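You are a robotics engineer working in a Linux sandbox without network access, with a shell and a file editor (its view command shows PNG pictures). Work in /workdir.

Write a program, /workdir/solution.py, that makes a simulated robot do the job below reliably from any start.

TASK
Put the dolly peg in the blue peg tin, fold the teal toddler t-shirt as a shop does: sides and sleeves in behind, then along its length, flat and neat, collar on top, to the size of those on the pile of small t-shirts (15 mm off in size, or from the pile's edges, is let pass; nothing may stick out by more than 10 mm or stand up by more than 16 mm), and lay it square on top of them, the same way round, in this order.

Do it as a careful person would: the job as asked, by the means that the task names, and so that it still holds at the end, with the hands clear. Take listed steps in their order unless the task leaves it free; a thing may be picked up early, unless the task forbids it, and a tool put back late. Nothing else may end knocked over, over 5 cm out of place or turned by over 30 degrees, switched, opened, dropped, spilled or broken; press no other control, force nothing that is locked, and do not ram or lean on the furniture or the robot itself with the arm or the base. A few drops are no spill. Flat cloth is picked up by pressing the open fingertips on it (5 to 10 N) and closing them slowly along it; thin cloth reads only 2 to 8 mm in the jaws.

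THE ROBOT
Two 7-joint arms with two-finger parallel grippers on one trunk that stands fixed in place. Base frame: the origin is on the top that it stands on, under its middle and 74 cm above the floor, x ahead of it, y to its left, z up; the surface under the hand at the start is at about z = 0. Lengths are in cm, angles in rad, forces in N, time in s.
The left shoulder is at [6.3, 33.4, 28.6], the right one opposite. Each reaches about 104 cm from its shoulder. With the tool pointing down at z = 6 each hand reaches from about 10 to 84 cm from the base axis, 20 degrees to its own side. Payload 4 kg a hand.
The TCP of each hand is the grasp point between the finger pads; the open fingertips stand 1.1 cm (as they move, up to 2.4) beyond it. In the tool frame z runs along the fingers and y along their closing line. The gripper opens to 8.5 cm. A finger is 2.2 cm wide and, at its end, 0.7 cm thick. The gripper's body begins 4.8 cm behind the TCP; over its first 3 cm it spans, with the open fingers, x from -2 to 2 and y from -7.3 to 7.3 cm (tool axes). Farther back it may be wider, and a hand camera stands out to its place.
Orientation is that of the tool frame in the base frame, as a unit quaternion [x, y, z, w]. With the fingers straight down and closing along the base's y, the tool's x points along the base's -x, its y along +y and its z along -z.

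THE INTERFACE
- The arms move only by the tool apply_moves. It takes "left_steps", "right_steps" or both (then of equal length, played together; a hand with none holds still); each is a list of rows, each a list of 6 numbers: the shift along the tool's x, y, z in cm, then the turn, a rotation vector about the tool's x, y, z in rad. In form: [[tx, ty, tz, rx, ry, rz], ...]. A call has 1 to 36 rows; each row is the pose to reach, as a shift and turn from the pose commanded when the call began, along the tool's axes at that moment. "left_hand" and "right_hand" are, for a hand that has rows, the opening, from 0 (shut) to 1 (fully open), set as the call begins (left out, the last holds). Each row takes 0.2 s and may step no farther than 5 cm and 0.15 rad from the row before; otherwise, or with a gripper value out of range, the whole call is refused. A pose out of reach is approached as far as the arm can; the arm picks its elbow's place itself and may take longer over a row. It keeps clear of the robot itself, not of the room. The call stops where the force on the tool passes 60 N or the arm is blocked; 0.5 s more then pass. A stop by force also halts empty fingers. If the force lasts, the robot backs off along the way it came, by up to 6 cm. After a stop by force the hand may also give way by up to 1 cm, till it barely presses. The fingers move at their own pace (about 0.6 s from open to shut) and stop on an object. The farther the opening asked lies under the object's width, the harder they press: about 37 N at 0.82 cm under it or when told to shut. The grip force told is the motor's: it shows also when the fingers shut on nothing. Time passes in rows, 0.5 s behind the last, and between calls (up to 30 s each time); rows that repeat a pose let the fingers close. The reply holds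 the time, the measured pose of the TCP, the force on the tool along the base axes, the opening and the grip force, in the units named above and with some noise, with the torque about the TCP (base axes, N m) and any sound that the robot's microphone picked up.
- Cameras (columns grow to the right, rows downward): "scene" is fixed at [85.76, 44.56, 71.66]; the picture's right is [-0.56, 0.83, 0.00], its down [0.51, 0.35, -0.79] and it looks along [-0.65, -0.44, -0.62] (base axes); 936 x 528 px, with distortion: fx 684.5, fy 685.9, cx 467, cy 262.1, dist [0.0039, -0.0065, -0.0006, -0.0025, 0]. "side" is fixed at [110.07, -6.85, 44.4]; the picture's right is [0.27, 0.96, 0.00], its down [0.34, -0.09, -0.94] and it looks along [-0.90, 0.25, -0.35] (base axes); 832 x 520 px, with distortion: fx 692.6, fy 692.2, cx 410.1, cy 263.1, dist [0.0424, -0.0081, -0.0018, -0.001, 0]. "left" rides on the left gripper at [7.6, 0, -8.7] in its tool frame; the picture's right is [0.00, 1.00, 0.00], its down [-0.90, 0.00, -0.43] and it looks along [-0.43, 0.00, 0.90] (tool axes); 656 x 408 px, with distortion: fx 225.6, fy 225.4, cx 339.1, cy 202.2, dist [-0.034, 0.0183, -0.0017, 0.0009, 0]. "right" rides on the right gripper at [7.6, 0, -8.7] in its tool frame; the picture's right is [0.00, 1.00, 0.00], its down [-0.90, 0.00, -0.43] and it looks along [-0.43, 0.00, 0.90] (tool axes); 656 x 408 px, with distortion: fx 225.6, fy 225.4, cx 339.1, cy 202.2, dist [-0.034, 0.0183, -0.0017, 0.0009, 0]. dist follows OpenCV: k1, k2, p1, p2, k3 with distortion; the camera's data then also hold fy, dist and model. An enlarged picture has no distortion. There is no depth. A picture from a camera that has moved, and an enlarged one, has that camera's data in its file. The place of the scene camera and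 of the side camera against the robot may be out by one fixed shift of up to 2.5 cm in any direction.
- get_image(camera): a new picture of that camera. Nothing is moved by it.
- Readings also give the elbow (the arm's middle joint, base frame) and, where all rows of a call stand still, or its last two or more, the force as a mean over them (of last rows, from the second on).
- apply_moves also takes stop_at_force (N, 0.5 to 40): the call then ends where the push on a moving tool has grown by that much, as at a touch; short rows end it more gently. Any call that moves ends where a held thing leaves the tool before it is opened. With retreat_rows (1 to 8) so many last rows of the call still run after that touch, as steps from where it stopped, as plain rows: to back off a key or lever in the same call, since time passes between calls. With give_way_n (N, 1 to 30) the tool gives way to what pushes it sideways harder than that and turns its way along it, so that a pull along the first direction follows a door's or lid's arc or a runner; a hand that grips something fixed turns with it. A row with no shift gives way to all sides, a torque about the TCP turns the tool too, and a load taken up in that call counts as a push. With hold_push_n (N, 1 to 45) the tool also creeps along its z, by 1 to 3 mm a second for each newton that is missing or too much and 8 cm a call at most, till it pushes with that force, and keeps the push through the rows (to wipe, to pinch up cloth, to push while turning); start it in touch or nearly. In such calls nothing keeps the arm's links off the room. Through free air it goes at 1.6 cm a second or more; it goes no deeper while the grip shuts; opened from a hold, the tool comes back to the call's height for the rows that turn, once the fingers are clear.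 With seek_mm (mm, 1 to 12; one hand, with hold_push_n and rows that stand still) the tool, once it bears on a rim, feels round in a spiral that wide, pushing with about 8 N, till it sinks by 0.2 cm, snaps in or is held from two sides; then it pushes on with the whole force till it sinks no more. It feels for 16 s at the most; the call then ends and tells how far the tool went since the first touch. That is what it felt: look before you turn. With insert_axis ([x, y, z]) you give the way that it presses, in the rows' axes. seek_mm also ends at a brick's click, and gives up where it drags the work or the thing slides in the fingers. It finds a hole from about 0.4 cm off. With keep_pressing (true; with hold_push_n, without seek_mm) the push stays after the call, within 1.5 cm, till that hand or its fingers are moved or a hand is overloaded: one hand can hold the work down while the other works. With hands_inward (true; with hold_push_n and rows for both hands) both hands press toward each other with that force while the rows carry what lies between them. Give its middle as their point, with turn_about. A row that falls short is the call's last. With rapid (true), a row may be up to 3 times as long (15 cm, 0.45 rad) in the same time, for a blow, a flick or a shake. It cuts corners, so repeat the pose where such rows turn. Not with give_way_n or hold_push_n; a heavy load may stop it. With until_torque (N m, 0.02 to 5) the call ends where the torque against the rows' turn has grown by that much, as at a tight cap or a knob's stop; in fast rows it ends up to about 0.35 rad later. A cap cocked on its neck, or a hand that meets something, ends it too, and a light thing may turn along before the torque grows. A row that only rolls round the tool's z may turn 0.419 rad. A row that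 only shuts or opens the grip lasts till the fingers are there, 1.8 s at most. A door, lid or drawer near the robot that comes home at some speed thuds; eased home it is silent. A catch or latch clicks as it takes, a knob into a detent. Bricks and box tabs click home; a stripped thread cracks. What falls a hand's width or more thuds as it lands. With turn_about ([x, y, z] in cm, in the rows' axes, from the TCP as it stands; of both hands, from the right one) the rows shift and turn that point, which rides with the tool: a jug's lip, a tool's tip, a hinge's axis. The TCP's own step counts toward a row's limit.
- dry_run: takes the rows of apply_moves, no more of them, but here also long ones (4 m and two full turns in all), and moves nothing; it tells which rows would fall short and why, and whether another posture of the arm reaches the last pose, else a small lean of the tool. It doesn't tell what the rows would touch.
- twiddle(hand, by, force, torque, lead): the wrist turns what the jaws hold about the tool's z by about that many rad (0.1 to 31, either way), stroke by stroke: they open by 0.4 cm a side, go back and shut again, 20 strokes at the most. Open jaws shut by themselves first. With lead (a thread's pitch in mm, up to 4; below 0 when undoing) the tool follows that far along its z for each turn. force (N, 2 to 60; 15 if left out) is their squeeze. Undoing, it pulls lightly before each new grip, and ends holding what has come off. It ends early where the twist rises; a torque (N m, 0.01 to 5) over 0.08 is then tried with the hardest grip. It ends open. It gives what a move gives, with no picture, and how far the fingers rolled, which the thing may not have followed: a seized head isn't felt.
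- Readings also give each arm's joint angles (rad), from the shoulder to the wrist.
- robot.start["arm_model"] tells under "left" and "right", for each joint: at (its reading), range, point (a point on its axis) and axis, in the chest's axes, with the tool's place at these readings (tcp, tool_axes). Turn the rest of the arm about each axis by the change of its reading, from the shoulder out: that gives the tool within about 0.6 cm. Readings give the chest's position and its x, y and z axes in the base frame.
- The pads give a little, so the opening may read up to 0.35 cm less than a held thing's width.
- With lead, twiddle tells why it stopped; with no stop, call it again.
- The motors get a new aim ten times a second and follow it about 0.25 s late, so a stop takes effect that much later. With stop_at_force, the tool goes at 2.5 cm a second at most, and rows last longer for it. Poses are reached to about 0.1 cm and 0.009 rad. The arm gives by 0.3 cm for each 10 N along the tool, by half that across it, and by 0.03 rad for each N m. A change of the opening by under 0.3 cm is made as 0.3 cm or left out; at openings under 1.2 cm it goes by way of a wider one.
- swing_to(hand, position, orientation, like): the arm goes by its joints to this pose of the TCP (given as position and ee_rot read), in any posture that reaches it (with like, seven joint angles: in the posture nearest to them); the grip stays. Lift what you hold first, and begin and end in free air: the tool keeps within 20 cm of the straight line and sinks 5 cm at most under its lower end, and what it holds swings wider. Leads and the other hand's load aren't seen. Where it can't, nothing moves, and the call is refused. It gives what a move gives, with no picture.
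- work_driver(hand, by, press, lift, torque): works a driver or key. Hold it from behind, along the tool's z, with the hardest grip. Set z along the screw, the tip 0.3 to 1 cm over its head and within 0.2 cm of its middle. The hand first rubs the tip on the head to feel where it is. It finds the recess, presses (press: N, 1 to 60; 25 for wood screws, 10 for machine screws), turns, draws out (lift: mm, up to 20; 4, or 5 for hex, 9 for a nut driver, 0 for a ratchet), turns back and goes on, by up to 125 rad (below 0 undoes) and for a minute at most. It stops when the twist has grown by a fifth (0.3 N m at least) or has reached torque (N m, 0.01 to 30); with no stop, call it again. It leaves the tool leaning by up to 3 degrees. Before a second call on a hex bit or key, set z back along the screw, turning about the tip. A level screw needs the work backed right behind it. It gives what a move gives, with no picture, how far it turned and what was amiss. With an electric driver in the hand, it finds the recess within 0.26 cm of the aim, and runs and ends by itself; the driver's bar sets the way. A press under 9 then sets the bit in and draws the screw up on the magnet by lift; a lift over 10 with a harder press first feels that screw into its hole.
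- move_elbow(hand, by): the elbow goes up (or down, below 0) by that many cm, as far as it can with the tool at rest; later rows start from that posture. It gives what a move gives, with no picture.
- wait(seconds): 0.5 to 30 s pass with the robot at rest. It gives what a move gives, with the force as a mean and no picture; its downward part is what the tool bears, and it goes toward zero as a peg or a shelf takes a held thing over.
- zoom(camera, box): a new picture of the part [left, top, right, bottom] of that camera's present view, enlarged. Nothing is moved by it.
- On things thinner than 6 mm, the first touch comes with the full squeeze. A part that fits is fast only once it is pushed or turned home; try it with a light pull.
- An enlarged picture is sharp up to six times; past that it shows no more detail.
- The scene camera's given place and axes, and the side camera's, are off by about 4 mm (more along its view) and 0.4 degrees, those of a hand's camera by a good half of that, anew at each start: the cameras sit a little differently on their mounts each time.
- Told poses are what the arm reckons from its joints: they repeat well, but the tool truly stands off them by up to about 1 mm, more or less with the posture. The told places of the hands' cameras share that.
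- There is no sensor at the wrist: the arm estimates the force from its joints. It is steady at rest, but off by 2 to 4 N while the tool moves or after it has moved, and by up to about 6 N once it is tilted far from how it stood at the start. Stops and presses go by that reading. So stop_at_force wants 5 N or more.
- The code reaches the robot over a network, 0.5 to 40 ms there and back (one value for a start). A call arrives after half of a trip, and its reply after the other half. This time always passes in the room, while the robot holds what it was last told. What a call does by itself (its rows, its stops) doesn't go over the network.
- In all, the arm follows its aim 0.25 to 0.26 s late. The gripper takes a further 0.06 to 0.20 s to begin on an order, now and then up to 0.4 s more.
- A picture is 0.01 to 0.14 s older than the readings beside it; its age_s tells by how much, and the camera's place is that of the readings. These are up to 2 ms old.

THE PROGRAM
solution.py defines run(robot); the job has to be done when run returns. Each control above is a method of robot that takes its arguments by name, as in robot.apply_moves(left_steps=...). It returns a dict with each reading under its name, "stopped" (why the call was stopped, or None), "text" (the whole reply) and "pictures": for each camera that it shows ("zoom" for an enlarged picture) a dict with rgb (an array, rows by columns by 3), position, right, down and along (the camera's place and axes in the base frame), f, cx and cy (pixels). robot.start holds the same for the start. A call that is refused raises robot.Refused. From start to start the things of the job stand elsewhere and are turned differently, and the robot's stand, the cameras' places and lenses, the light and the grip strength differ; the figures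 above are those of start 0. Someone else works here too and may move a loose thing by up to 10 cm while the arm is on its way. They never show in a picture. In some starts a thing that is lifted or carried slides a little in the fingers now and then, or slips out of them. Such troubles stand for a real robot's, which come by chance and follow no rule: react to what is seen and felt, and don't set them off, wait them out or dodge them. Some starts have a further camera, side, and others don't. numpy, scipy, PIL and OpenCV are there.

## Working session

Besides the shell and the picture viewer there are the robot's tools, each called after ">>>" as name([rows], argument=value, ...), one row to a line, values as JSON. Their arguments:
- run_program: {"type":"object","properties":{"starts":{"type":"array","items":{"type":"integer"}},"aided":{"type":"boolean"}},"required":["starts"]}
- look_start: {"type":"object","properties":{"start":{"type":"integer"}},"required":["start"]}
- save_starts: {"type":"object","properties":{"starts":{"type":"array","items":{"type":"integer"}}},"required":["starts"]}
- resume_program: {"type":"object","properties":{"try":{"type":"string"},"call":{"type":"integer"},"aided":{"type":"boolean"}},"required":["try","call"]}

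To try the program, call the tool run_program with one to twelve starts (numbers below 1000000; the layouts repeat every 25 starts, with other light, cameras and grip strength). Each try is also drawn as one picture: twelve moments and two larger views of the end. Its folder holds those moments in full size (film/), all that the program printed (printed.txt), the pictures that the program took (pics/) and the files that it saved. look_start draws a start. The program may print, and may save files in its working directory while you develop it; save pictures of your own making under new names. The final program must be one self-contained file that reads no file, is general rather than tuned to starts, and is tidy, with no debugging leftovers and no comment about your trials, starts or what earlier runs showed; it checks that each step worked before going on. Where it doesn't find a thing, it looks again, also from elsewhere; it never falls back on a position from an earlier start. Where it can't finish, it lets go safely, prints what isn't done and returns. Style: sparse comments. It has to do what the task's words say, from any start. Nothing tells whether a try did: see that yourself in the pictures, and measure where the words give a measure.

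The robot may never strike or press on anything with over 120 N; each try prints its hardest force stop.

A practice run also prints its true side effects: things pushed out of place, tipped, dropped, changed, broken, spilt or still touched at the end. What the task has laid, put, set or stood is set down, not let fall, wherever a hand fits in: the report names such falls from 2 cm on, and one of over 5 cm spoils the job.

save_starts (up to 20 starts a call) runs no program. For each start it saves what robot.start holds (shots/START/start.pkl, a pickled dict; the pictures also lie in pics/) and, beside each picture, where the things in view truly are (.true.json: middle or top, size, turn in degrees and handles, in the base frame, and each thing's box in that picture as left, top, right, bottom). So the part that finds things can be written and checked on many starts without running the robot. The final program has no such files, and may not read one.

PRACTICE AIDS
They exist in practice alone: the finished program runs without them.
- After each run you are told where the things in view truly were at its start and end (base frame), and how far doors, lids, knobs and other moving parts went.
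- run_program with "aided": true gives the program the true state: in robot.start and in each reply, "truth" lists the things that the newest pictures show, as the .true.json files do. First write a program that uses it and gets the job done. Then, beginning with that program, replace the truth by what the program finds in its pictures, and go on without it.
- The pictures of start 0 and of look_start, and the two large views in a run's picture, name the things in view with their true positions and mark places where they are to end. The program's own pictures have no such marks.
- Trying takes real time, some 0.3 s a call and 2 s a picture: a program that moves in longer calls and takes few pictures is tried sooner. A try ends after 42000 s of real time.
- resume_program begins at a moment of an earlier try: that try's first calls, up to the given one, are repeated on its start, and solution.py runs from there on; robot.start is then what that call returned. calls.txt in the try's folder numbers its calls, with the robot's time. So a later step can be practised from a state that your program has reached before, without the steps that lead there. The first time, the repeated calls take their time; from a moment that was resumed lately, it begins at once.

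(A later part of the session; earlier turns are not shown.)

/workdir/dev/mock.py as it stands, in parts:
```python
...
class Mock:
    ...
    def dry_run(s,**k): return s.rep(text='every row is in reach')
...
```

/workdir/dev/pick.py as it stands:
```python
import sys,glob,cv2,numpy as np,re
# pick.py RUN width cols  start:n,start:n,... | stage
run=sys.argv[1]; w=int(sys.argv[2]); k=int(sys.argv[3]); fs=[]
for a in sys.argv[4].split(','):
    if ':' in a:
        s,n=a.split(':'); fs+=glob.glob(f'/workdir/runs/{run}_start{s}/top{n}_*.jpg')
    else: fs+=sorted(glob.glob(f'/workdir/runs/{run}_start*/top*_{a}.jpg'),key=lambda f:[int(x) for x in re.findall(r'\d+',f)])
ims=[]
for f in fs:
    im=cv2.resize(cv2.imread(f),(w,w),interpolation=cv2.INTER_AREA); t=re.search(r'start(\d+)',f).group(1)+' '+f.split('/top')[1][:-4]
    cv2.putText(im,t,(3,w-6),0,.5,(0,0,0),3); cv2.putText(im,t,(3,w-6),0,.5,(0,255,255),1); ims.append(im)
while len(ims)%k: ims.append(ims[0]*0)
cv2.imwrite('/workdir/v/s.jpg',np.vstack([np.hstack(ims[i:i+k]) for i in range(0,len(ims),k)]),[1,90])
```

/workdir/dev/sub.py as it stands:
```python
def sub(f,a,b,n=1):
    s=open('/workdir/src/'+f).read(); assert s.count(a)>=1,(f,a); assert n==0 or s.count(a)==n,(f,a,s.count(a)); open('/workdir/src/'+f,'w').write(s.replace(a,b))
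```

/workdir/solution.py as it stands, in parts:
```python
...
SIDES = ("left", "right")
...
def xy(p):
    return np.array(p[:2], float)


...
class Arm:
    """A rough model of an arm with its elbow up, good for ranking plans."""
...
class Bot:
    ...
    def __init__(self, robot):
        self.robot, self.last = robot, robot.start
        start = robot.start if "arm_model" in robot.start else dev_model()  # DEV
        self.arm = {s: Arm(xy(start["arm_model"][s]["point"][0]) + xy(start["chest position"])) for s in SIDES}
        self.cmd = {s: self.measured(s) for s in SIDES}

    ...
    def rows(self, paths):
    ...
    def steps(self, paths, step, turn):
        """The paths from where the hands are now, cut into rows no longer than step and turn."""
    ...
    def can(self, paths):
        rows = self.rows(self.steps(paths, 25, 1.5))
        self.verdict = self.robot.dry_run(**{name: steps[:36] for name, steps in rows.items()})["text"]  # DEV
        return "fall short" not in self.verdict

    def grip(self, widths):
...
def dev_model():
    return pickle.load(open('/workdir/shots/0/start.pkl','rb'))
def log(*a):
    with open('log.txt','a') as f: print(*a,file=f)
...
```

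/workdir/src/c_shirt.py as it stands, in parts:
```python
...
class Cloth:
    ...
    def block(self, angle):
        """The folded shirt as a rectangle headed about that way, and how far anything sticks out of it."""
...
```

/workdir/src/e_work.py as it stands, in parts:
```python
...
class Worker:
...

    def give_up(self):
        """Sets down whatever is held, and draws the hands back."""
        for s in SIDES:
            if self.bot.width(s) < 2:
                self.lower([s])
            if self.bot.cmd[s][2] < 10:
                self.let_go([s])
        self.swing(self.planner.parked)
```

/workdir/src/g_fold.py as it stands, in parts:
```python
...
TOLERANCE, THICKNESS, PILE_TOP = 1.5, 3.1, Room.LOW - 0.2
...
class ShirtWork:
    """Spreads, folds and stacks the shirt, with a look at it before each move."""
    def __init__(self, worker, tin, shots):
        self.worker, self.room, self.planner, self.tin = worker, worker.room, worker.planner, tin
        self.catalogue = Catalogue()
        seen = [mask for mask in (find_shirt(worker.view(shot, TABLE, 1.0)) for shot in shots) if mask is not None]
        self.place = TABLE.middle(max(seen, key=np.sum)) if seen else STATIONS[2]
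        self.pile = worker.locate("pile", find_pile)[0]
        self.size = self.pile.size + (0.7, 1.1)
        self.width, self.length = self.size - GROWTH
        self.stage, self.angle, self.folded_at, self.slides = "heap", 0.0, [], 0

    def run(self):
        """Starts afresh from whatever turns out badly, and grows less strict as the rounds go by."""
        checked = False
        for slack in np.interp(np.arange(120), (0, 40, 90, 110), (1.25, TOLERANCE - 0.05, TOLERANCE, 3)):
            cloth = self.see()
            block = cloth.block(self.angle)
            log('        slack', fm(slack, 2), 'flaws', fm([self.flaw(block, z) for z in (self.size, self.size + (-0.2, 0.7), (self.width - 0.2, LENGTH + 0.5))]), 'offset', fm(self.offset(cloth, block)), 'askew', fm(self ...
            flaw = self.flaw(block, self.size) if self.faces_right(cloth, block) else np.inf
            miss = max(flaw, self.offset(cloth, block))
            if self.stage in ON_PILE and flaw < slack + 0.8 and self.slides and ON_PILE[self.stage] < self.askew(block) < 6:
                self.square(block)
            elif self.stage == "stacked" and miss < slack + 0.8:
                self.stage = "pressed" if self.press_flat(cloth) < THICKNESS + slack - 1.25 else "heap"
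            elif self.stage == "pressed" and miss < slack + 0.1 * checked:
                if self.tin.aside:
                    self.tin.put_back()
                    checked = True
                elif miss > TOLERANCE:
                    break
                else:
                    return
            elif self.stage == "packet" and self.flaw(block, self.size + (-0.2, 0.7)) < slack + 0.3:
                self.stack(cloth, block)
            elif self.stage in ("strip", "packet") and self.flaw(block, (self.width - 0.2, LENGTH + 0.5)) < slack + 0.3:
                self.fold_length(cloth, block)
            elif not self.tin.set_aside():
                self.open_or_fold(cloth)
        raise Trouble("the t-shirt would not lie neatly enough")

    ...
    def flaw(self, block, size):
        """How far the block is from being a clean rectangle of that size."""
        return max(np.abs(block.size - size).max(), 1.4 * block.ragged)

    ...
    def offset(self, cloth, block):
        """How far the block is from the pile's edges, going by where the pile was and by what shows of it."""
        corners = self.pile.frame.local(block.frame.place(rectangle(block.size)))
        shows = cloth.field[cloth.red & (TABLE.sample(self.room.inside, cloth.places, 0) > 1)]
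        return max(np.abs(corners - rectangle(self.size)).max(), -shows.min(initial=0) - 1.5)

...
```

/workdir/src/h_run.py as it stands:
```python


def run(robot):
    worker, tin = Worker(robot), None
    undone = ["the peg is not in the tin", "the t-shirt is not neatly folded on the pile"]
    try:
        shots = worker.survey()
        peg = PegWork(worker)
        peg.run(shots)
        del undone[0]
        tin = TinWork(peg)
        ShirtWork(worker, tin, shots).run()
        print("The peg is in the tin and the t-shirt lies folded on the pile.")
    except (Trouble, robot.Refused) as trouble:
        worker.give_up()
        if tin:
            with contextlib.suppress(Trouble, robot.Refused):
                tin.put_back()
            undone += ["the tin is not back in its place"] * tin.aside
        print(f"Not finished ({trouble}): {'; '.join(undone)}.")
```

```bash
cd /workdir; tail -22 runs/044_start631/log.txt | cut -c1-260; cat dev/fin.py; cat dev/last.py
```

```text
        tee [[32.4,12.0,0.1],[42.8,25.6,1.7],[26.8,4.3,0.1],[27.4,-13.3,0.1]] neck [22.7,-2.5,0.3] top 3.8 open 0.48
   -> kite angle 61 place [32.6, 7.5] took 210r {'peg': ([59.3, 23.2], -88.0), 'red': ([46.3, -13.5], -15.0)}
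[ 5816r 578.5s] SEE 14 kite  | l [46.0, 51.1, 28.5] w3.04 g0.0 F[0.4, -0.8, -3.1] | r [29.3, 2.6, 48.1] w8.52 g0.0 F[0.3, 0.0, 0.8]
        tee [[32.3,11.9,0.2],[42.6,25.7,1.4],[26.8,4.3,0.1],[27.4,-13.3,0.1]] neck [22.7,-2.5,0.3] top 3.7 open 0.49
        area 568 print 54 block [32.6, 7.5] 54.1 size [15.3, 42.5] ragged 1.6
        lie [38.9, -0.3] 251 crease 165.5 -1.4 misfit 1.62
        slack 1.32 flaws [22.4, 21.7, 3.7] offset 29.8 askew 22.8
   swing left [46.0, 51.0, 26.0, 3.6, 0.0, 0.0] True
   swing right [46.0, -51.0, 26.0, 2.7, 0.0, 0.0] True
tin [59.45, 23.14] 92.5 [8.2, 15.1] true [59.3, 23.2, 1.8] -88.0 [15.0, 8.0, 3.5]
in tin True
        tin 2401.0 46 ((0,), 151.3, [50.17, 27.11, 2.6, 2.29, 0.0, 0.0], 8.9)
[ 5854r 609.2s] tin gripped  | l [63.3, 23.4, 4.3] w0.29 g28.8 F[1.3, 2.1, 1.3] | r [46.0, -51.0, 28.4] w8.52 g0.1 F[0.1, 0.0, 0.4]
        tee [[32.3,11.9,0.2],[42.6,25.7,1.4],[26.8,4.3,0.1],[27.4,-13.3,0.1]] neck [22.7,-2.5,0.3] top 3.7 open 0.49
[ 5903r 614.1s]    GO CUT STOP  | l [50.3, 27.2, 4.4] w0.32 g29.1 F[1.1, 1.8, 1.0] | r [46.0, -51.0, 28.4] w8.52 g0.0 F[-0.1, 0.1, 0.4]
        tee [[32.3,11.9,0.2],[42.5,25.7,0.3],[26.8,4.3,0.1],[27.4,-13.3,0.1]] neck [22.7,-2.5,0.3] top 3.7 open 0.49
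[ 5903r 614.1s] tin down {'name': 'blue peg tin', 'centre': [47.3, 24.7, 1.9], 'size': [15.0, 8.0, 3.5], 'yaw': -49.0, 'tilt': 2, 'foot_top_z': [0.1, 3.8]} STOP  | l [50.3, 27.2, 4.4] w0.32 g29.1 F[1.1, 1.8, 1.0] | r [46.0, -51.0, 28.4] w8.52 g0.0 F[-0.1, 0.1,
        tee [[32.3,11.9,0.2],[42.5,25.7,0.3],[26.8,4.3,0.1],[27.4,-13.3,0.1]] neck [22.7,-2.5,0.3] top 3.7 open 0.49
tin [47.5, 24.65] 130.9 [8.3, 15.3] true [47.4, 24.8, 2.0] -49.0 [15.0, 8.0, 3.5]
in tin True
        tin 90.3 213 ((0,), 113.0, [48.7, 27.75, 2.6, 2.32, 0.0, 0.0], 8.9)
end 5930
import sys,glob,pickle,re,numpy as np,math
for run in sys.argv[1].split(','):
  for d in sorted(glob.glob(f'/workdir/runs/{run}_start*')):
    L=open(d+'/log.txt').read()
    for f in sorted(glob.glob(d+'/top*_stacked.jpg')+glob.glob(d+'/top*_pressed.jpg'),key=lambda f:int(re.search(r'top(\d+)',f).group(1))):
        n=re.search(r'top(\d+)',f).group(1); v=pickle.load(open(f'{d}/view{n}.pkl','rb')); T={t['name']:t for t in v['truth'] or []}
        blk=L[L.index(f'SEE {n} '):][:1200]; m=re.search(r'block (\[.*?\]) ([-\d.]+) size (\[.*?\]) ragged ([\d.]+)',blk); c=np.array(eval(re.search(r'vs pile (\[\[.*\]\])',blk).group(1)))
        s=f"{d[-3:]} {n:>2} {v['stage'][:5]} me {m.group(3)} r{m.group(4)} off {c.mean(0).round(1).tolist()} max {np.abs(c).max()}"
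        t,r,k=T.get('teal toddler t-shirt'),T.get('folded red t-shirt'),T.get('folded cream t-shirt')
        if '-v' in sys.argv: print(t); sys.exit()
        if t and r:
            a=math.radians(r['yaw']); loc=lambda p:(np.array([[math.cos(a),math.sin(a)],[-math.sin(a),math.cos(a)]])@(np.array(p[:2])-r['centre'][:2])).round(1).tolist()
            s+=f" | blk {loc(eval(m.group(1)))} da {(float(m.group(2))-r['yaw']-90+180)%360-180:.0f} tee {loc(t['centre'])} {sorted(map(loc,t['corners']),key=lambda p:math.atan2(p[1],p[0]))} top {t['top_z']}"
            if k: s+=f" cream {loc(k['centre'])} {k['yaw']-r['yaw']:.0f}"
        print(s.replace(', ',','))
import sys,glob,re,os
run=sys.argv[1]; out=[]
for d in sorted(glob.glob(f'/workdir/runs/{run}_start*')):
    fs=sorted(glob.glob(d+'/top*.jpg'),key=lambda f:int(re.search(r'top(\d+)',f).group(1)))
    out.append(d.split('start')[1]+':'+re.search(r'top(\d+)',fs[-1]).group(1))
os.system(f"python3 /workdir/dev/pick.py {run} {sys.argv[2]} 4 "+','.join(out))
```

```bash
cd /workdir; for r in 03[0-9] 04[0-9]; do for d in runs/${r}_start*; do [ -f $d/printed.txt ] && tail -1 $d/printed.txt | cut -c1-75; done; done | sort | uniq -c | sort -rn; grep -l Traceback runs/0[34]*/log.txt; cat dev/mockall.sh; wc -l dev/mock.py; sed -n 1,60p dev/mock.py | cut -c1-220
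```

```text
     29 Not finished (dev limit): the t-shirt is not neatly folded on the pile.
     28 The peg is in the tin and the t-shirt lies folded on the pile.
      9 CRASH
      7 Not finished (the peg could not be put in the tin): the peg is not in the t
      5 Not finished (dev limit): the t-shirt is not neatly folded on the pile; the
      2 Not finished (the tin is not found): the t-shirt is not neatly folded on th
      1 Not finished (the tin could not be put back): the t-shirt is not neatly fol
      1 Not finished (the t-shirt is not found): the t-shirt is not neatly folded o
      1 Not finished (the pile is not found): the t-shirt is not neatly folded on t
      1 Not finished (tested): the t-shirt is not neatly folded on the pile.
runs/038_start575/log.txt
runs/038_start576/log.txt
runs/038_start578/log.txt
runs/038_start579/log.txt
runs/038_start580/log.txt
runs/038_start582/log.txt
runs/038_start585/log.txt
runs/038_start591/log.txt
runs/038_start592/log.txt
cd /workdir; export OMP_NUM_THREADS=1 OPENBLAS_NUM_THREADS=1
python3 dev/mock.py x ${1:-0,1,2,3,4,5,6,7,8,9,10,11} $3 $4 > /tmp/ma.txt 2>&1 &
python3 dev/mock.py x ${2:-12,13,14,15,16,17,19,20,21,22,23,24} $3 $4 > /tmp/mb.txt 2>&1; wait
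182 dev/mock.py
import sys,os,pickle,time; sys.path.insert(0,'/workdir'); sys.path.insert(0,'/workdir/dev')
import numpy as np,cv2,math,glob
from scipy.spatial.transform import Rotation as Rot
exec(''.join(open(f).read() for f in sorted(glob.glob('/workdir/src/[a-y]_*.py'))))
ROOMS=pickle.load(open('/workdir/dev/rooms.pkl','rb'))
def log(*a):
    if 'reach' in a[0] or 'slide' in a[0] or ' tin' in a[0] or 'berth' in a[0]: print(*a)
def show(*a): pass
def tru(b): return {}
def fm(a,n=1): return np.round(a,n).tolist()
def keep(*a): pass
def relief(p,grid,levels):
    if levels[0]<0: return np.zeros(grid.shape)
    h=np.full(grid.shape,6.0); M=relief.M; M.nrel=getattr(M,'nrel',0)+1
    if M.nrel==1: h[np.abs(M.pile.local(grid.all_places())[...,0])>6]=7.5
    return h
TEAL=(115,170,175)
KINDS=[f'arm{i}' for i in range(5,19)]+[f'body{i}' for i in range(7,19)]+[f'own{i}' for i in range(10,19)]+[f'room{i}' for i in range(10,19)]+['near','far','wrist','out','elbow','twist','lean']
def kind(j): return 'cross' if j==0 else 'LR'[(j-1)//51]+':'+KINDS[(j-1)%51]
def layers(frame,crease):
    p=dense(PATTERN,0.5); b=crease.beyond(p)[:,None]; n=along(crease.angle); on=p-b*n
    out=[]
    for m,q in ((b[:,0]<0,p),(b[:,0]>0,crease.mirrored(p))):
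        if m.any():
            k=int(np.argmax(m&~np.roll(m,1))); out.append(frame.place(np.roll(q,-k,0)[np.roll(m,-k)]))
    return out
class Mock:
    class Refused(Exception): pass
    def __init__(s,n):
        s.start=pickle.load(open(f'/workdir/shots/{n}/start.pkl','rb')); s.room=ROOMS[n]; T=s.room['truth']
        s.st=dict(s.start); s.st['text']=''; s.st['stopped']=None; s.ncall=0; s.worst=0; s.worker=None
        F=lambda t,a=0:Frame(xy(T[t]['centre']),math.radians(T[t]['yaw']+a))
        s.tin,s.pile,s.peg=F('blue peg tin'),F('folded red t-shirt',90),F('dolly peg'); s.cloth=[s.room['heap']]; s.cz=0.5; s.print=None; s.pegz=1; s.q={}
        s.pegheld=None; s.tinheld=None; s.tinpath=[]
        if "notin" in sys.argv: s.tin=Frame(np.array([200.,0]),0)
    def rep(s,**k): s.ncall+=1; return dict(s.st,**k)
    def setp(s,h,p,r,q7=None):
        s.st[h+'_position']=[float(v) for v in p]; s.st[h+'_ee_rot']=list(r.as_quat())
        if q7 is not None: s.st[h+'_joint angles']=[0]*6+[q7]
        b=s.worker.bot; keep=b.last; b.last=s.st; q=b.measured(h); b.last=keep
        s.st[h+'_joint angles']=[0]*6+[SIGN[h]*float(b.arm[h].twist(q))]; s.q[h]=q; s.st[h+'_elbow']=b.arm[h].joints(q)[0].tolist()
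    def swing_to(s,hand,position,orientation,like):
        if s.st['time']>25: print('   SWING',hand,np.round(position))
        s.setp(hand,np.array(position),Rot.from_quat(orientation),like[6]); s.st['time']+=6; return s.rep()
    def apply_moves(s,**k):
        hs=[h for h in SIDES if h+'_steps' in k]; n=len(k[hs[0]+'_steps']); assert 1<=n<=36 and all(len(k[h+'_steps'])==n for h in hs)
        assert all(h in hs for h in SIDES if h+'_hand' in k)
        base={h:(np.array(s.st[h+'_position']),Rot.from_quat(s.st[h+'_ee_rot'])) for h in hs}
        for h in hs:
            if h+'_hand' in k:
                w=k[h+'_hand']*8.5; s.st[h+'_width']=max(.3,w)
                if w>1 and s.tinheld and s.tinheld[0]==h: s.tinheld=None; print('   tin at',s.tin.centre.round(1),round(s.tin.angle,2))
                if w==0 and 1.7<s.q[h][2]<2.4 and norm(s.q[h][:2]-s.tin.centre)<9:
                    g=Frame(s.q[h][:2],s.q[h][3]); s.tinheld=(h,g.local(s.tin.centre),s.tin.angle-g.angle); print('   tin gripped at',s.tin.local(g.centre).round(1))
                if abs(w-0.9)<.01: s.st[h+'_width']=1.3; s.pegheld=h; print('   peg off',(s.peg.local(s.q[h][:2])).round(2))
                elif s.pegheld==h: s.pegheld=None; s.peg=Frame(s.q[h][:2],s.q[h][3]); print('   peg in tin at',s.tin.local(s.peg.centre).round(1),round(wrap(s.peg.angle-s.tin.angle),2))
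        P=[]
        for i in range(n):
            for h in hs:
                r=np.array(k[h+'_steps'][i]); prev=np.array(k[h+'_steps'][i-1]) if i else np.zeros(6)
```

```bash
cd /workdir; python3 dev/pick.py 044 450 3 627:11,646:12,639:17,639:16,639:18,643:13,645:17,647:11 2>&1; ls runs/044_start6{39,43,45,47}/top*pressed*
```

```text
runs/044_start639/top16_pressed.jpg
runs/044_start639/top17_pressed.jpg
runs/044_start643/top13_pressed.jpg
runs/044_start645/top16_pressed.jpg
runs/044_start645/top17_pressed.jpg
runs/044_start647/top12_pressed.jpg
```

View /workdir/v/s.jpg

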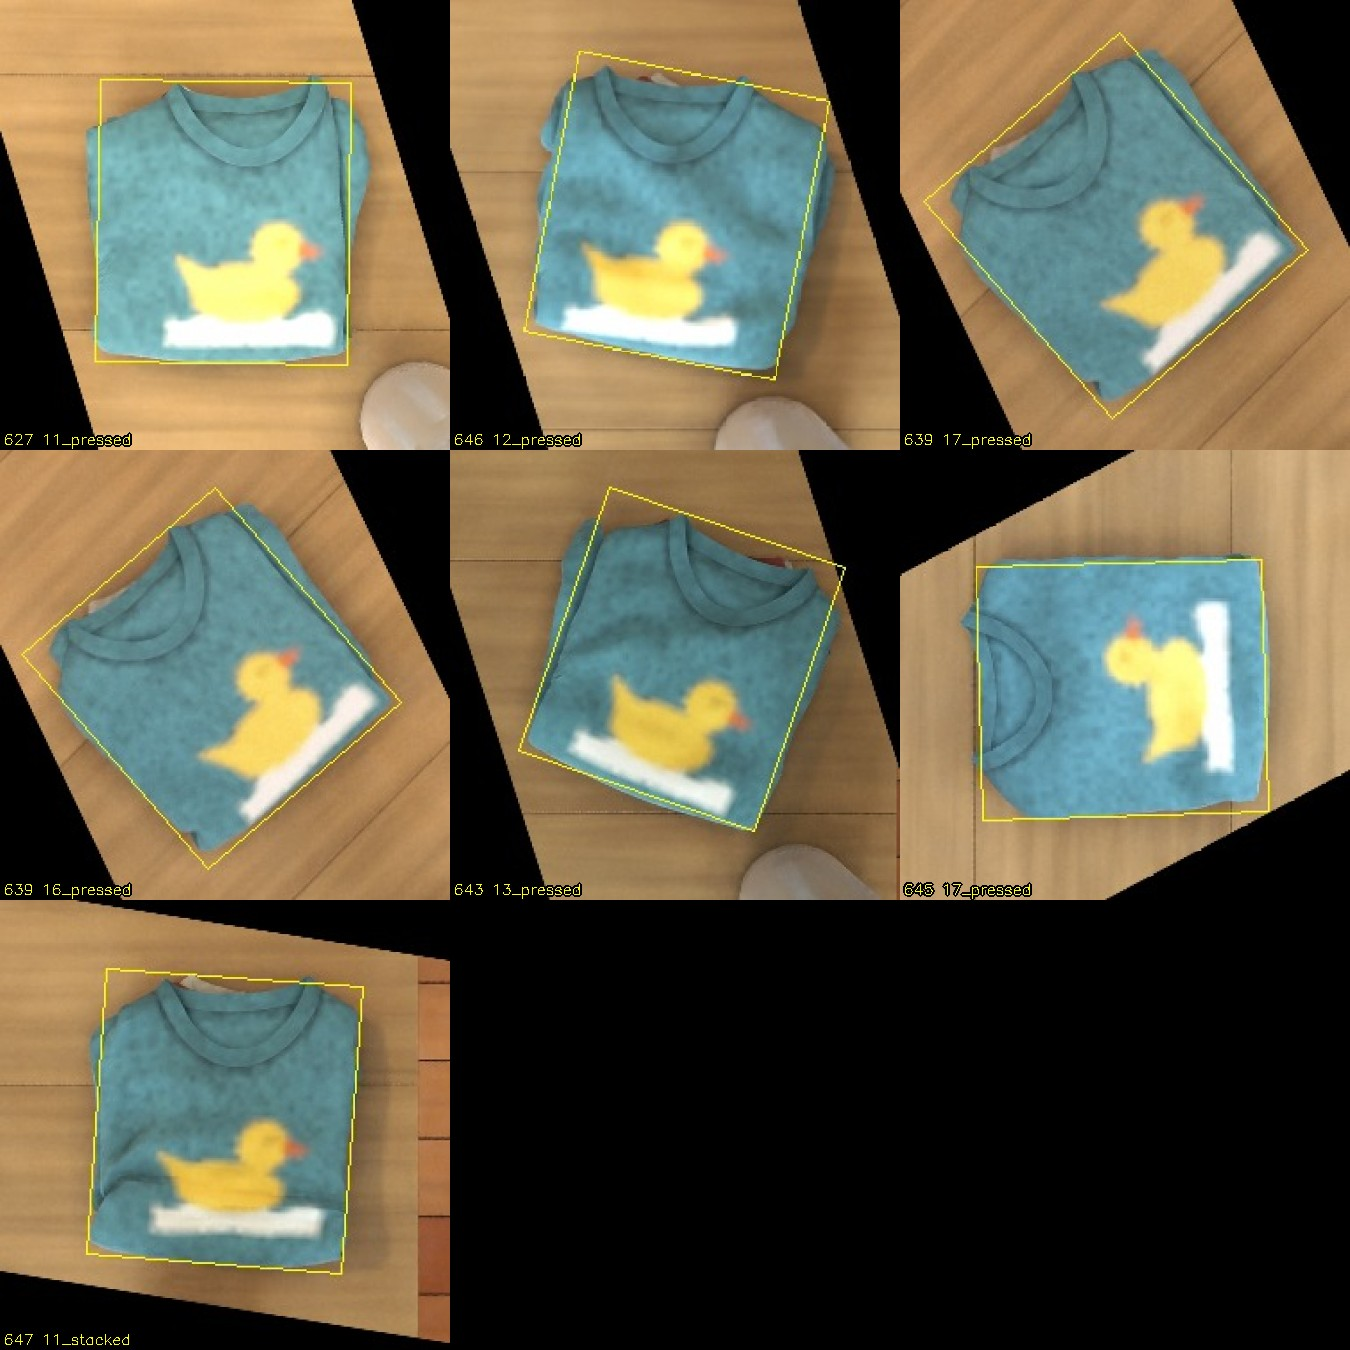

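```bash
cd /workdir; rm -rf old8; cp -r src old8; grep -n "DEV" src/[a-y]_*.py | cut -c1-130
python3 - <<'E'
exec(open('dev/sub.py').read())
sub('g_fold.py','''elif self.stage == "packet" and self.flaw(block, self.size + (-0.2, 0.7)) < slack + 0.3:''','''elif self.stage == "packet" and self.flaw(block, self.size + (-0.2, 0.2)) < slack + 0.3:''')
E
cat > dev/final.py <<'E'
import glob,re,ast
s=''.join(open(f).read() for f in sorted(glob.glob('/workdir/src/[a-y]_*.py')))
def rep(a,b):
    global s
    assert s.count(a)==1,a
    s=s.replace(a,b)
rep('''        start = robot.start if "arm_model" in robot.start else dev_model()  # DEV
        self.arm = {s: Arm(xy(start["arm_model"][s]["point"][0]) + xy(start["chest position"])) for s in SIDES}
''','''        model, chest = robot.start["arm_model"], robot.start["chest position"]
        self.arm = {s: Arm(xy(model[s]["point"][0]) + xy(chest)) for s in SIDES}
''')
rep('''        self.verdict = self.robot.dry_run(**{name: steps[:36] for name, steps in rows.items()})["text"]  # DEV
        return "fall short" not in self.verdict
''','''        return "fall short" not in self.robot.dry_run(**{name: steps[:36] for name, steps in rows.items()})["text"]
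''')
s=''.join(l for l in s.splitlines(True) if not l.rstrip().endswith('# DEV'))
ast.parse(s)
assert not re.search(r'\b(log|fm|tru|show|keep|tee|dev_model)\(',s.replace('np.log(','')) and 'truth' not in s and 'DEV' not in s
open('/workdir/solution.py','w').write(s)
print(len(s.splitlines()),'lines; longest',max(map(len,s.splitlines())))
E
python3 dev/final.py; python3 -m pyflakes solution.py 2>&1 | head; grep -n "#" solution.py
```

```text
src/a_core.py:159:        start = robot.start if "arm_model" in robot.start else dev_model()  # DEV
src/a_core.py:218:                log('   short', fm(miss), self.last['text'][:200].replace('\n', ' / ')) if not self.last["stoppe
src/a_core.py:233:            log('        elbow', s, fm(sag), fm(self.arm[s].joints(self.cmd[s])[0][2] - self.last[s + "_elbow"][
src/a_core.py:237:        self.verdict = self.robot.dry_run(**{name: steps[:36] for name, steps in rows.items()})["text"]  # DEV
src/b_see.py:82:        self.table_is = table  # DEV
src/c_shirt.py:84:        self.view = view  # DEV
src/d_plan.py:87:        self.tried = []  # DEV
src/d_plan.py:177:        self.tried += [(self.faults(q), q) for q in poses[np.argsort(worst)[:3]]]  # DEV
src/e_work.py:110:            log('        widths', [self.bot.width(s) for s in poses], [self.bot.last[s + '_ft_force'][2] for s i
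src/e_work.py:158:        return bool(paths)  # DEV
src/e_work.py:164:        log('   slide', {s: fm(p[1], 2) for s, p in paths.items()})  # DEV
src/e_work.py:167:            log('        F', [self.bot.last[s + '_ft_force'] for s in paths], tru(self.bot).get('folded red t-sh
src/f_peg.py:117:        log('        tin crowding', fm(middle), fm(crowding(room.tin.frame))) if not self.aside else 0  # DEV
src/f_peg.py:144:            log('        tin', fm(judge(start)), len(routes), routes and (routes[0].hands, fm(routes[0].cost), fm
src/f_peg.py:187:                show(self.bot, 'tin gripped')  # DEV
src/f_peg.py:190:                show(self.bot, f"tin down {tru(self.bot).get('blue peg tin')}")  # DEV
src/g_fold.py:69:            log('        slack', fm(slack, 2), 'flaws', fm([self.flaw(block, z) for z in (self.size, self.size + 
src/g_fold.py:149:            log('        out of reach', stage, fm(hold.points), fm(self.strain(pinching(hold))))  # DEV
src/g_fold.py:152:        self.parts = frames, costs, np.atleast_2d(self.strain(keys(frames))).min(0), later(frames)  # DEV
src/g_fold.py:221:        log('        corners miss', fm(list(miss.values())), 'cover', fm(list(cover.values())), 'creased', creas
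src/g_fold.py:284:        log('        berth', fm(frames.centre[0, 0]), fm(np.degrees(frames.angle[0, 0]) % 360), fm(costs[0]))  #
src/g_fold.py:359:            log('        thickness', fm(over.max()), 'median', fm(np.median(over[over > 0])))  # DEV
src/g_fold.py:360:            keep(f'relief{rounds_left}', (grid.corner, heights, over))  # DEV
1682 lines; longest 147
python3.13: No module named pyflakes
774:    # The ways to bend a pair of poses: any at all, or each hand's yaw and its lean with and across that, and a shift of both.
1309:# The stages at which the shirt is on the pile, and how far askew it may lie at each.
1313:# How far the cloth comes to lie beyond the fingers.
1315:# How much the packet grows on its way, and how far patting moves it toward its foot.
```

```bash
cd /workdir; python3 - <<'E'
exec(open('dev/sub.py').read())
sub('g_fold.py','''        self.stage, self.angle, self.folded_at, self.slides = "heap", 0.0, [], 0

    def run(self):
        """Starts afresh from whatever turns out badly, and grows less strict as the rounds go by."""
        checked = False
        for slack in np.interp(np.arange(120), (0, 40, 90, 110), (1.25, TOLERANCE - 0.05, TOLERANCE, 3)):
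''','''        self.stage, self.angle, self.folded_at, self.slides = "heap", 0.0, [], 0
        self.slacks = iter(np.interp(np.arange(120), (0, 40, 90, 110), (1.25, TOLERANCE - 0.05, TOLERANCE, 3)))

    def run(self):
        """Gives the folded size and its distance from the pile's edges. A few setbacks don't end the work."""
        for _ in range(3):
            with contextlib.suppress(Trouble, self.worker.bot.robot.Refused):
                return self.work()
            self.worker.withdraw()
        return self.work()

    def work(self):
        """Starts afresh from whatever turns out badly, and grows less strict as the rounds go by."""
        checked = False
        for slack in self.slacks:
''')
sub('g_fold.py','''                else:
                    return
            elif self.stage == "packet"''','''                else:
                    return block.size, self.offset(cloth, block)
            elif self.stage == "packet"''')
sub('e_work.py','def give_up(self):','def withdraw(self):')
sub('h_run.py','worker.give_up()','worker.withdraw()')
sub('h_run.py','''        ShirtWork(worker, tin, shots).run()
        print("The peg is in the tin and the t-shirt lies folded on the pile.")
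''','''        (width, length), offset = ShirtWork(worker, tin, shots).run()
        print(f"The peg is in the tin. The t-shirt lies on the pile, {width:.1f} by {length:.1f} cm, within {offset:.1f} cm of its edges.")
''')
E
grep -n "give_up" -r src/[a-y]_*.py dev/mock.py; sed -n 125,182p dev/mock.py | cut -c1-200; sh dev/mockall.sh 2,13 8,23; tail -4 /tmp/ma.txt /tmp/mb.txt | cut -c1-200; python3 dev/final.py
```

```text
        def make(self,moves,*a):
            ok=super().make(moves,*a); r=got['r']; t=time.time()-got.get('t',t0); 
            if not ok: return ok
            got['t']=time.time(); stage=r.stage; middle,parts,own=got[id(r)]
            f=Frame(r.frame.centre-r.frame.way(middle),self.angle); M.print=None; M.cz=.5; w=self.width/2
            print(f'  {stage:7s} {own:5.1f} {parts} at {f.centre.round()} {math.degrees(f.angle):4.0f} hands {r.hands} pinch lean {norm(r.poses[1,r.hands,4:]).round(2)} max {norm(r.poses[:,r.hands,4:]
            if stage=='kite': print('      brink',TABLE.sample(self.room.inside,r.poses[2:,r.hands[0],:2],-20).min().round(1))
            if stage=='kite': M.cloth=[f.place([(0,1),(8,-24),(7,-35),(0,-44),(-7,-35),(-9,-22)])]
            if stage in('hung','cuffs'):
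                self.hung+=1
                if stage=='hung':
                    k=rng.choice([-1,1]); a,b=CUFF*(k,1),HEM*(-k,1); nrm=unit(left_of(b-a))*rng.choice([-1,1]); cr=Crease(heading(nrm),a@nrm)
                    g=Frame(0,f.angle+math.pi/2-heading(nrm)); M.cloth=layers(Frame(f.centre-g.way((a+b)/2),g.angle),cr)
                else: M.cloth=layers(Frame(f.place([0,-9.7]),f.angle),Crease(math.pi/2,9.7))
            if stage=='open':
                M.cloth=[f.place(PATTERN)]
                if rng.random()<.5: M.print=f.place(rectangle((10,7))+(0,4))
            if stage=='side':
                M.cloth=layers(f,side_crease(-np.sign(middle[0]),w))
            if stage=='strip': M.cloth=[f.place(np.clip(PATTERN,(-w,-99),(w,99)))]
            if stage=='packet' and tuple(middle)==(0,0):
                w,L=self.size*(.5,1); g=Frame(f.place([0,L/2-19.8]),f.angle); M.cloth=[g.place(np.clip(PATTERN,(-w,19.8-L),(w,99)))]; M.cz=1; M.print=g.place(rectangle((10,7))+(0,4))
            elif stage=='packet':
                g=Frame(f.place([0,38.3/2-19.8]),f.angle); M.cloth=[g.place(np.clip(PATTERN,(-w,19.8-self.length-1.7),(w,99)))]; M.cz=1
            if stage=='stacked':
                w,L=self.size*(.5,1); g=Frame(f.place([0,L/2-19.8]),f.angle); M.cloth=[g.place(np.clip(PATTERN,(-w,19.8-L),(w,99)))]; M.cz=5.3; M.print=g.place(rectangle((10,7))+(0,4)); M.cloth=[M.clo
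            im=np.zeros(TABLE.shape+(3,),np.uint8)
            for poly,z,col in M.polys(): im[TABLE.filled(poly)]=col[::-1]
            im[self.room.to_posts<0]=255
            for h,col in zip(r.hands,[[(0,255,255),(255,0,255)][h] for h in r.hands]):
                cv2.polylines(im,[TABLE.cells(r.poses[:,h,:2])[:,::-1].astype(np.int32)],False,col,1)
            im=im[10:,40:240].copy(); cv2.putText(im,f'{n} {stage} {r.cost:.0f}',(2,14),0,.5,(255,255,255),1); ims.append(im)
            if len(ims)>13: raise Trouble('too many')
            return ok
    try:
        shots=W.survey()
        if peg: PegWork(W).run(shots)
        else: M.peg=M.tin; W.locate('tin',find_tin)
        T=TinWork(PegWork(W)); mv=T.move
        def mv2(r):
            M.tinpath=[]; mv(r); im=np.zeros(TABLE.shape+(3,),np.uint8)
            for poly,z,col in M.polys(): im[TABLE.filled(poly)]=col[::-1]
            im[W.room.to_posts<0]=255
            for f,z in M.tinpath[::3]: cv2.polylines(im,[TABLE.cells(f.place(rectangle((8,15))))[:,::-1].astype(np.int32)],True,(0,0,255) if z>3.5 else (0,255,255),1)
            im=im[10:,20:220].copy(); cv2.putText(im,f'{n} tin',(2,14),0,.5,(255,255,255),1); ims.append(im)
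        T.move=mv2
        if 'tinonly' in sys.argv:
            t=time.time(); T.set_aside(); print('   cpu',time.time()-t); M.cloth=[M.pile.place(rectangle((18,20)))]; M.cz=6; T.put_back()
        else: SW(W,T,shots).run()
        res='done'
    except Trouble as e: res=f'TROUBLE {e}'
    print(n,res,'calls',M.ncall,'sim',round(M.st['time']),'cpu',round(time.time()-t0),flush=True)
    return ims
if __name__=='__main__':
    L=[int(a) for a in sys.argv[2].split(',')] if len(sys.argv)>2 and sys.argv[2]!='all' else list(ROOMS)
    for n in L:
        print('layout',n); ims=trial(n,n,'nopeg' not in sys.argv); ims=(ims+[np.zeros((170,200,3),np.uint8)]*10)[:10]
        cv2.imwrite(f'/workdir/v/m{n}.png',np.hstack(ims))
1691 lines; longest 147tail: option used in invalid context -- 4
```

```bash
cd /workdir; grep -hE "done|TROUBLE|Error" /tmp/ma.txt /tmp/mb.txt | cut -c1-200; python3 - <<'E'
import ast,builtins,symtable
src=open('solution.py').read()
top=symtable.symtable(src,'s','exec'); G={s.get_name() for s in top.get_symbols() if s.is_assigned() or s.is_imported() or s.is_namespace()}
used=set()
def walk(t):
    for s in t.get_symbols():
        if s.is_referenced() and (s.is_global() or t is top): used.add(s.get_name())
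    for c in t.get_children(): walk(c)
walk(top)
print('undefined',used-G-set(dir(builtins))); print('unused',G-used)
tree=ast.parse(src); attrs={n.attr for n in ast.walk(tree) if isinstance(n,ast.Attribute) and isinstance(n.ctx,ast.Load)}
for c in [n for n in tree.body if isinstance(n,ast.ClassDef)]:
    for f in c.body:
        if isinstance(f,ast.FunctionDef) and f.name not in attrs and not f.name.startswith('__'): print('unused method',c.name,f.name)
print('stored never read',{n.attr for n in ast.walk(tree) if isinstance(n,ast.Attribute) and isinstance(n.ctx,ast.Store)}-attrs)
E
tail -22 solution.py
```

```text
2 done calls 197 sim 274 cpu 83
13 done calls 200 sim 287 cpu 82
8 done calls 258 sim 338 cpu 90
23 done calls 252 sim 338 cpu 88
undefined set()
unused {'run', 'OTHER'}
stored never read set()
            self.worker.pat(frame.place(sorted(spots, key=heading)), frame.angle, PILE_TOP)
        return over.max()


def run(robot):
    worker, tin = Worker(robot), None
    undone = ["the peg is not in the tin", "the t-shirt is not neatly folded on the pile"]
    try:
        shots = worker.survey()
        peg = PegWork(worker)
        peg.run(shots)
        del undone[0]
        tin = TinWork(peg)
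        (width, length), offset = ShirtWork(worker, tin, shots).run()
        print(f"The peg is in the tin. The t-shirt lies on the pile, {width:.1f} by {length:.1f} cm, within {offset:.1f} cm of its edges.")
    except (Trouble, robot.Refused) as trouble:
        worker.withdraw()
        if tin:
            with contextlib.suppress(Trouble, robot.Refused):
                tin.put_back()
            undone += ["the tin is not back in its place"] * tin.aside
        print(f"Not finished ({trouble}): {'; '.join(undone)}.")
```

```bash
cd /workdir; sed -i '/^OTHER = /d' src/a_core.py; grep -c OTHER src/*.py | grep -v ":0"; python3 dev/final.py; cp solution.py final_a.py
```

```text
src/e8.py:2
1690 lines; longest 147
```

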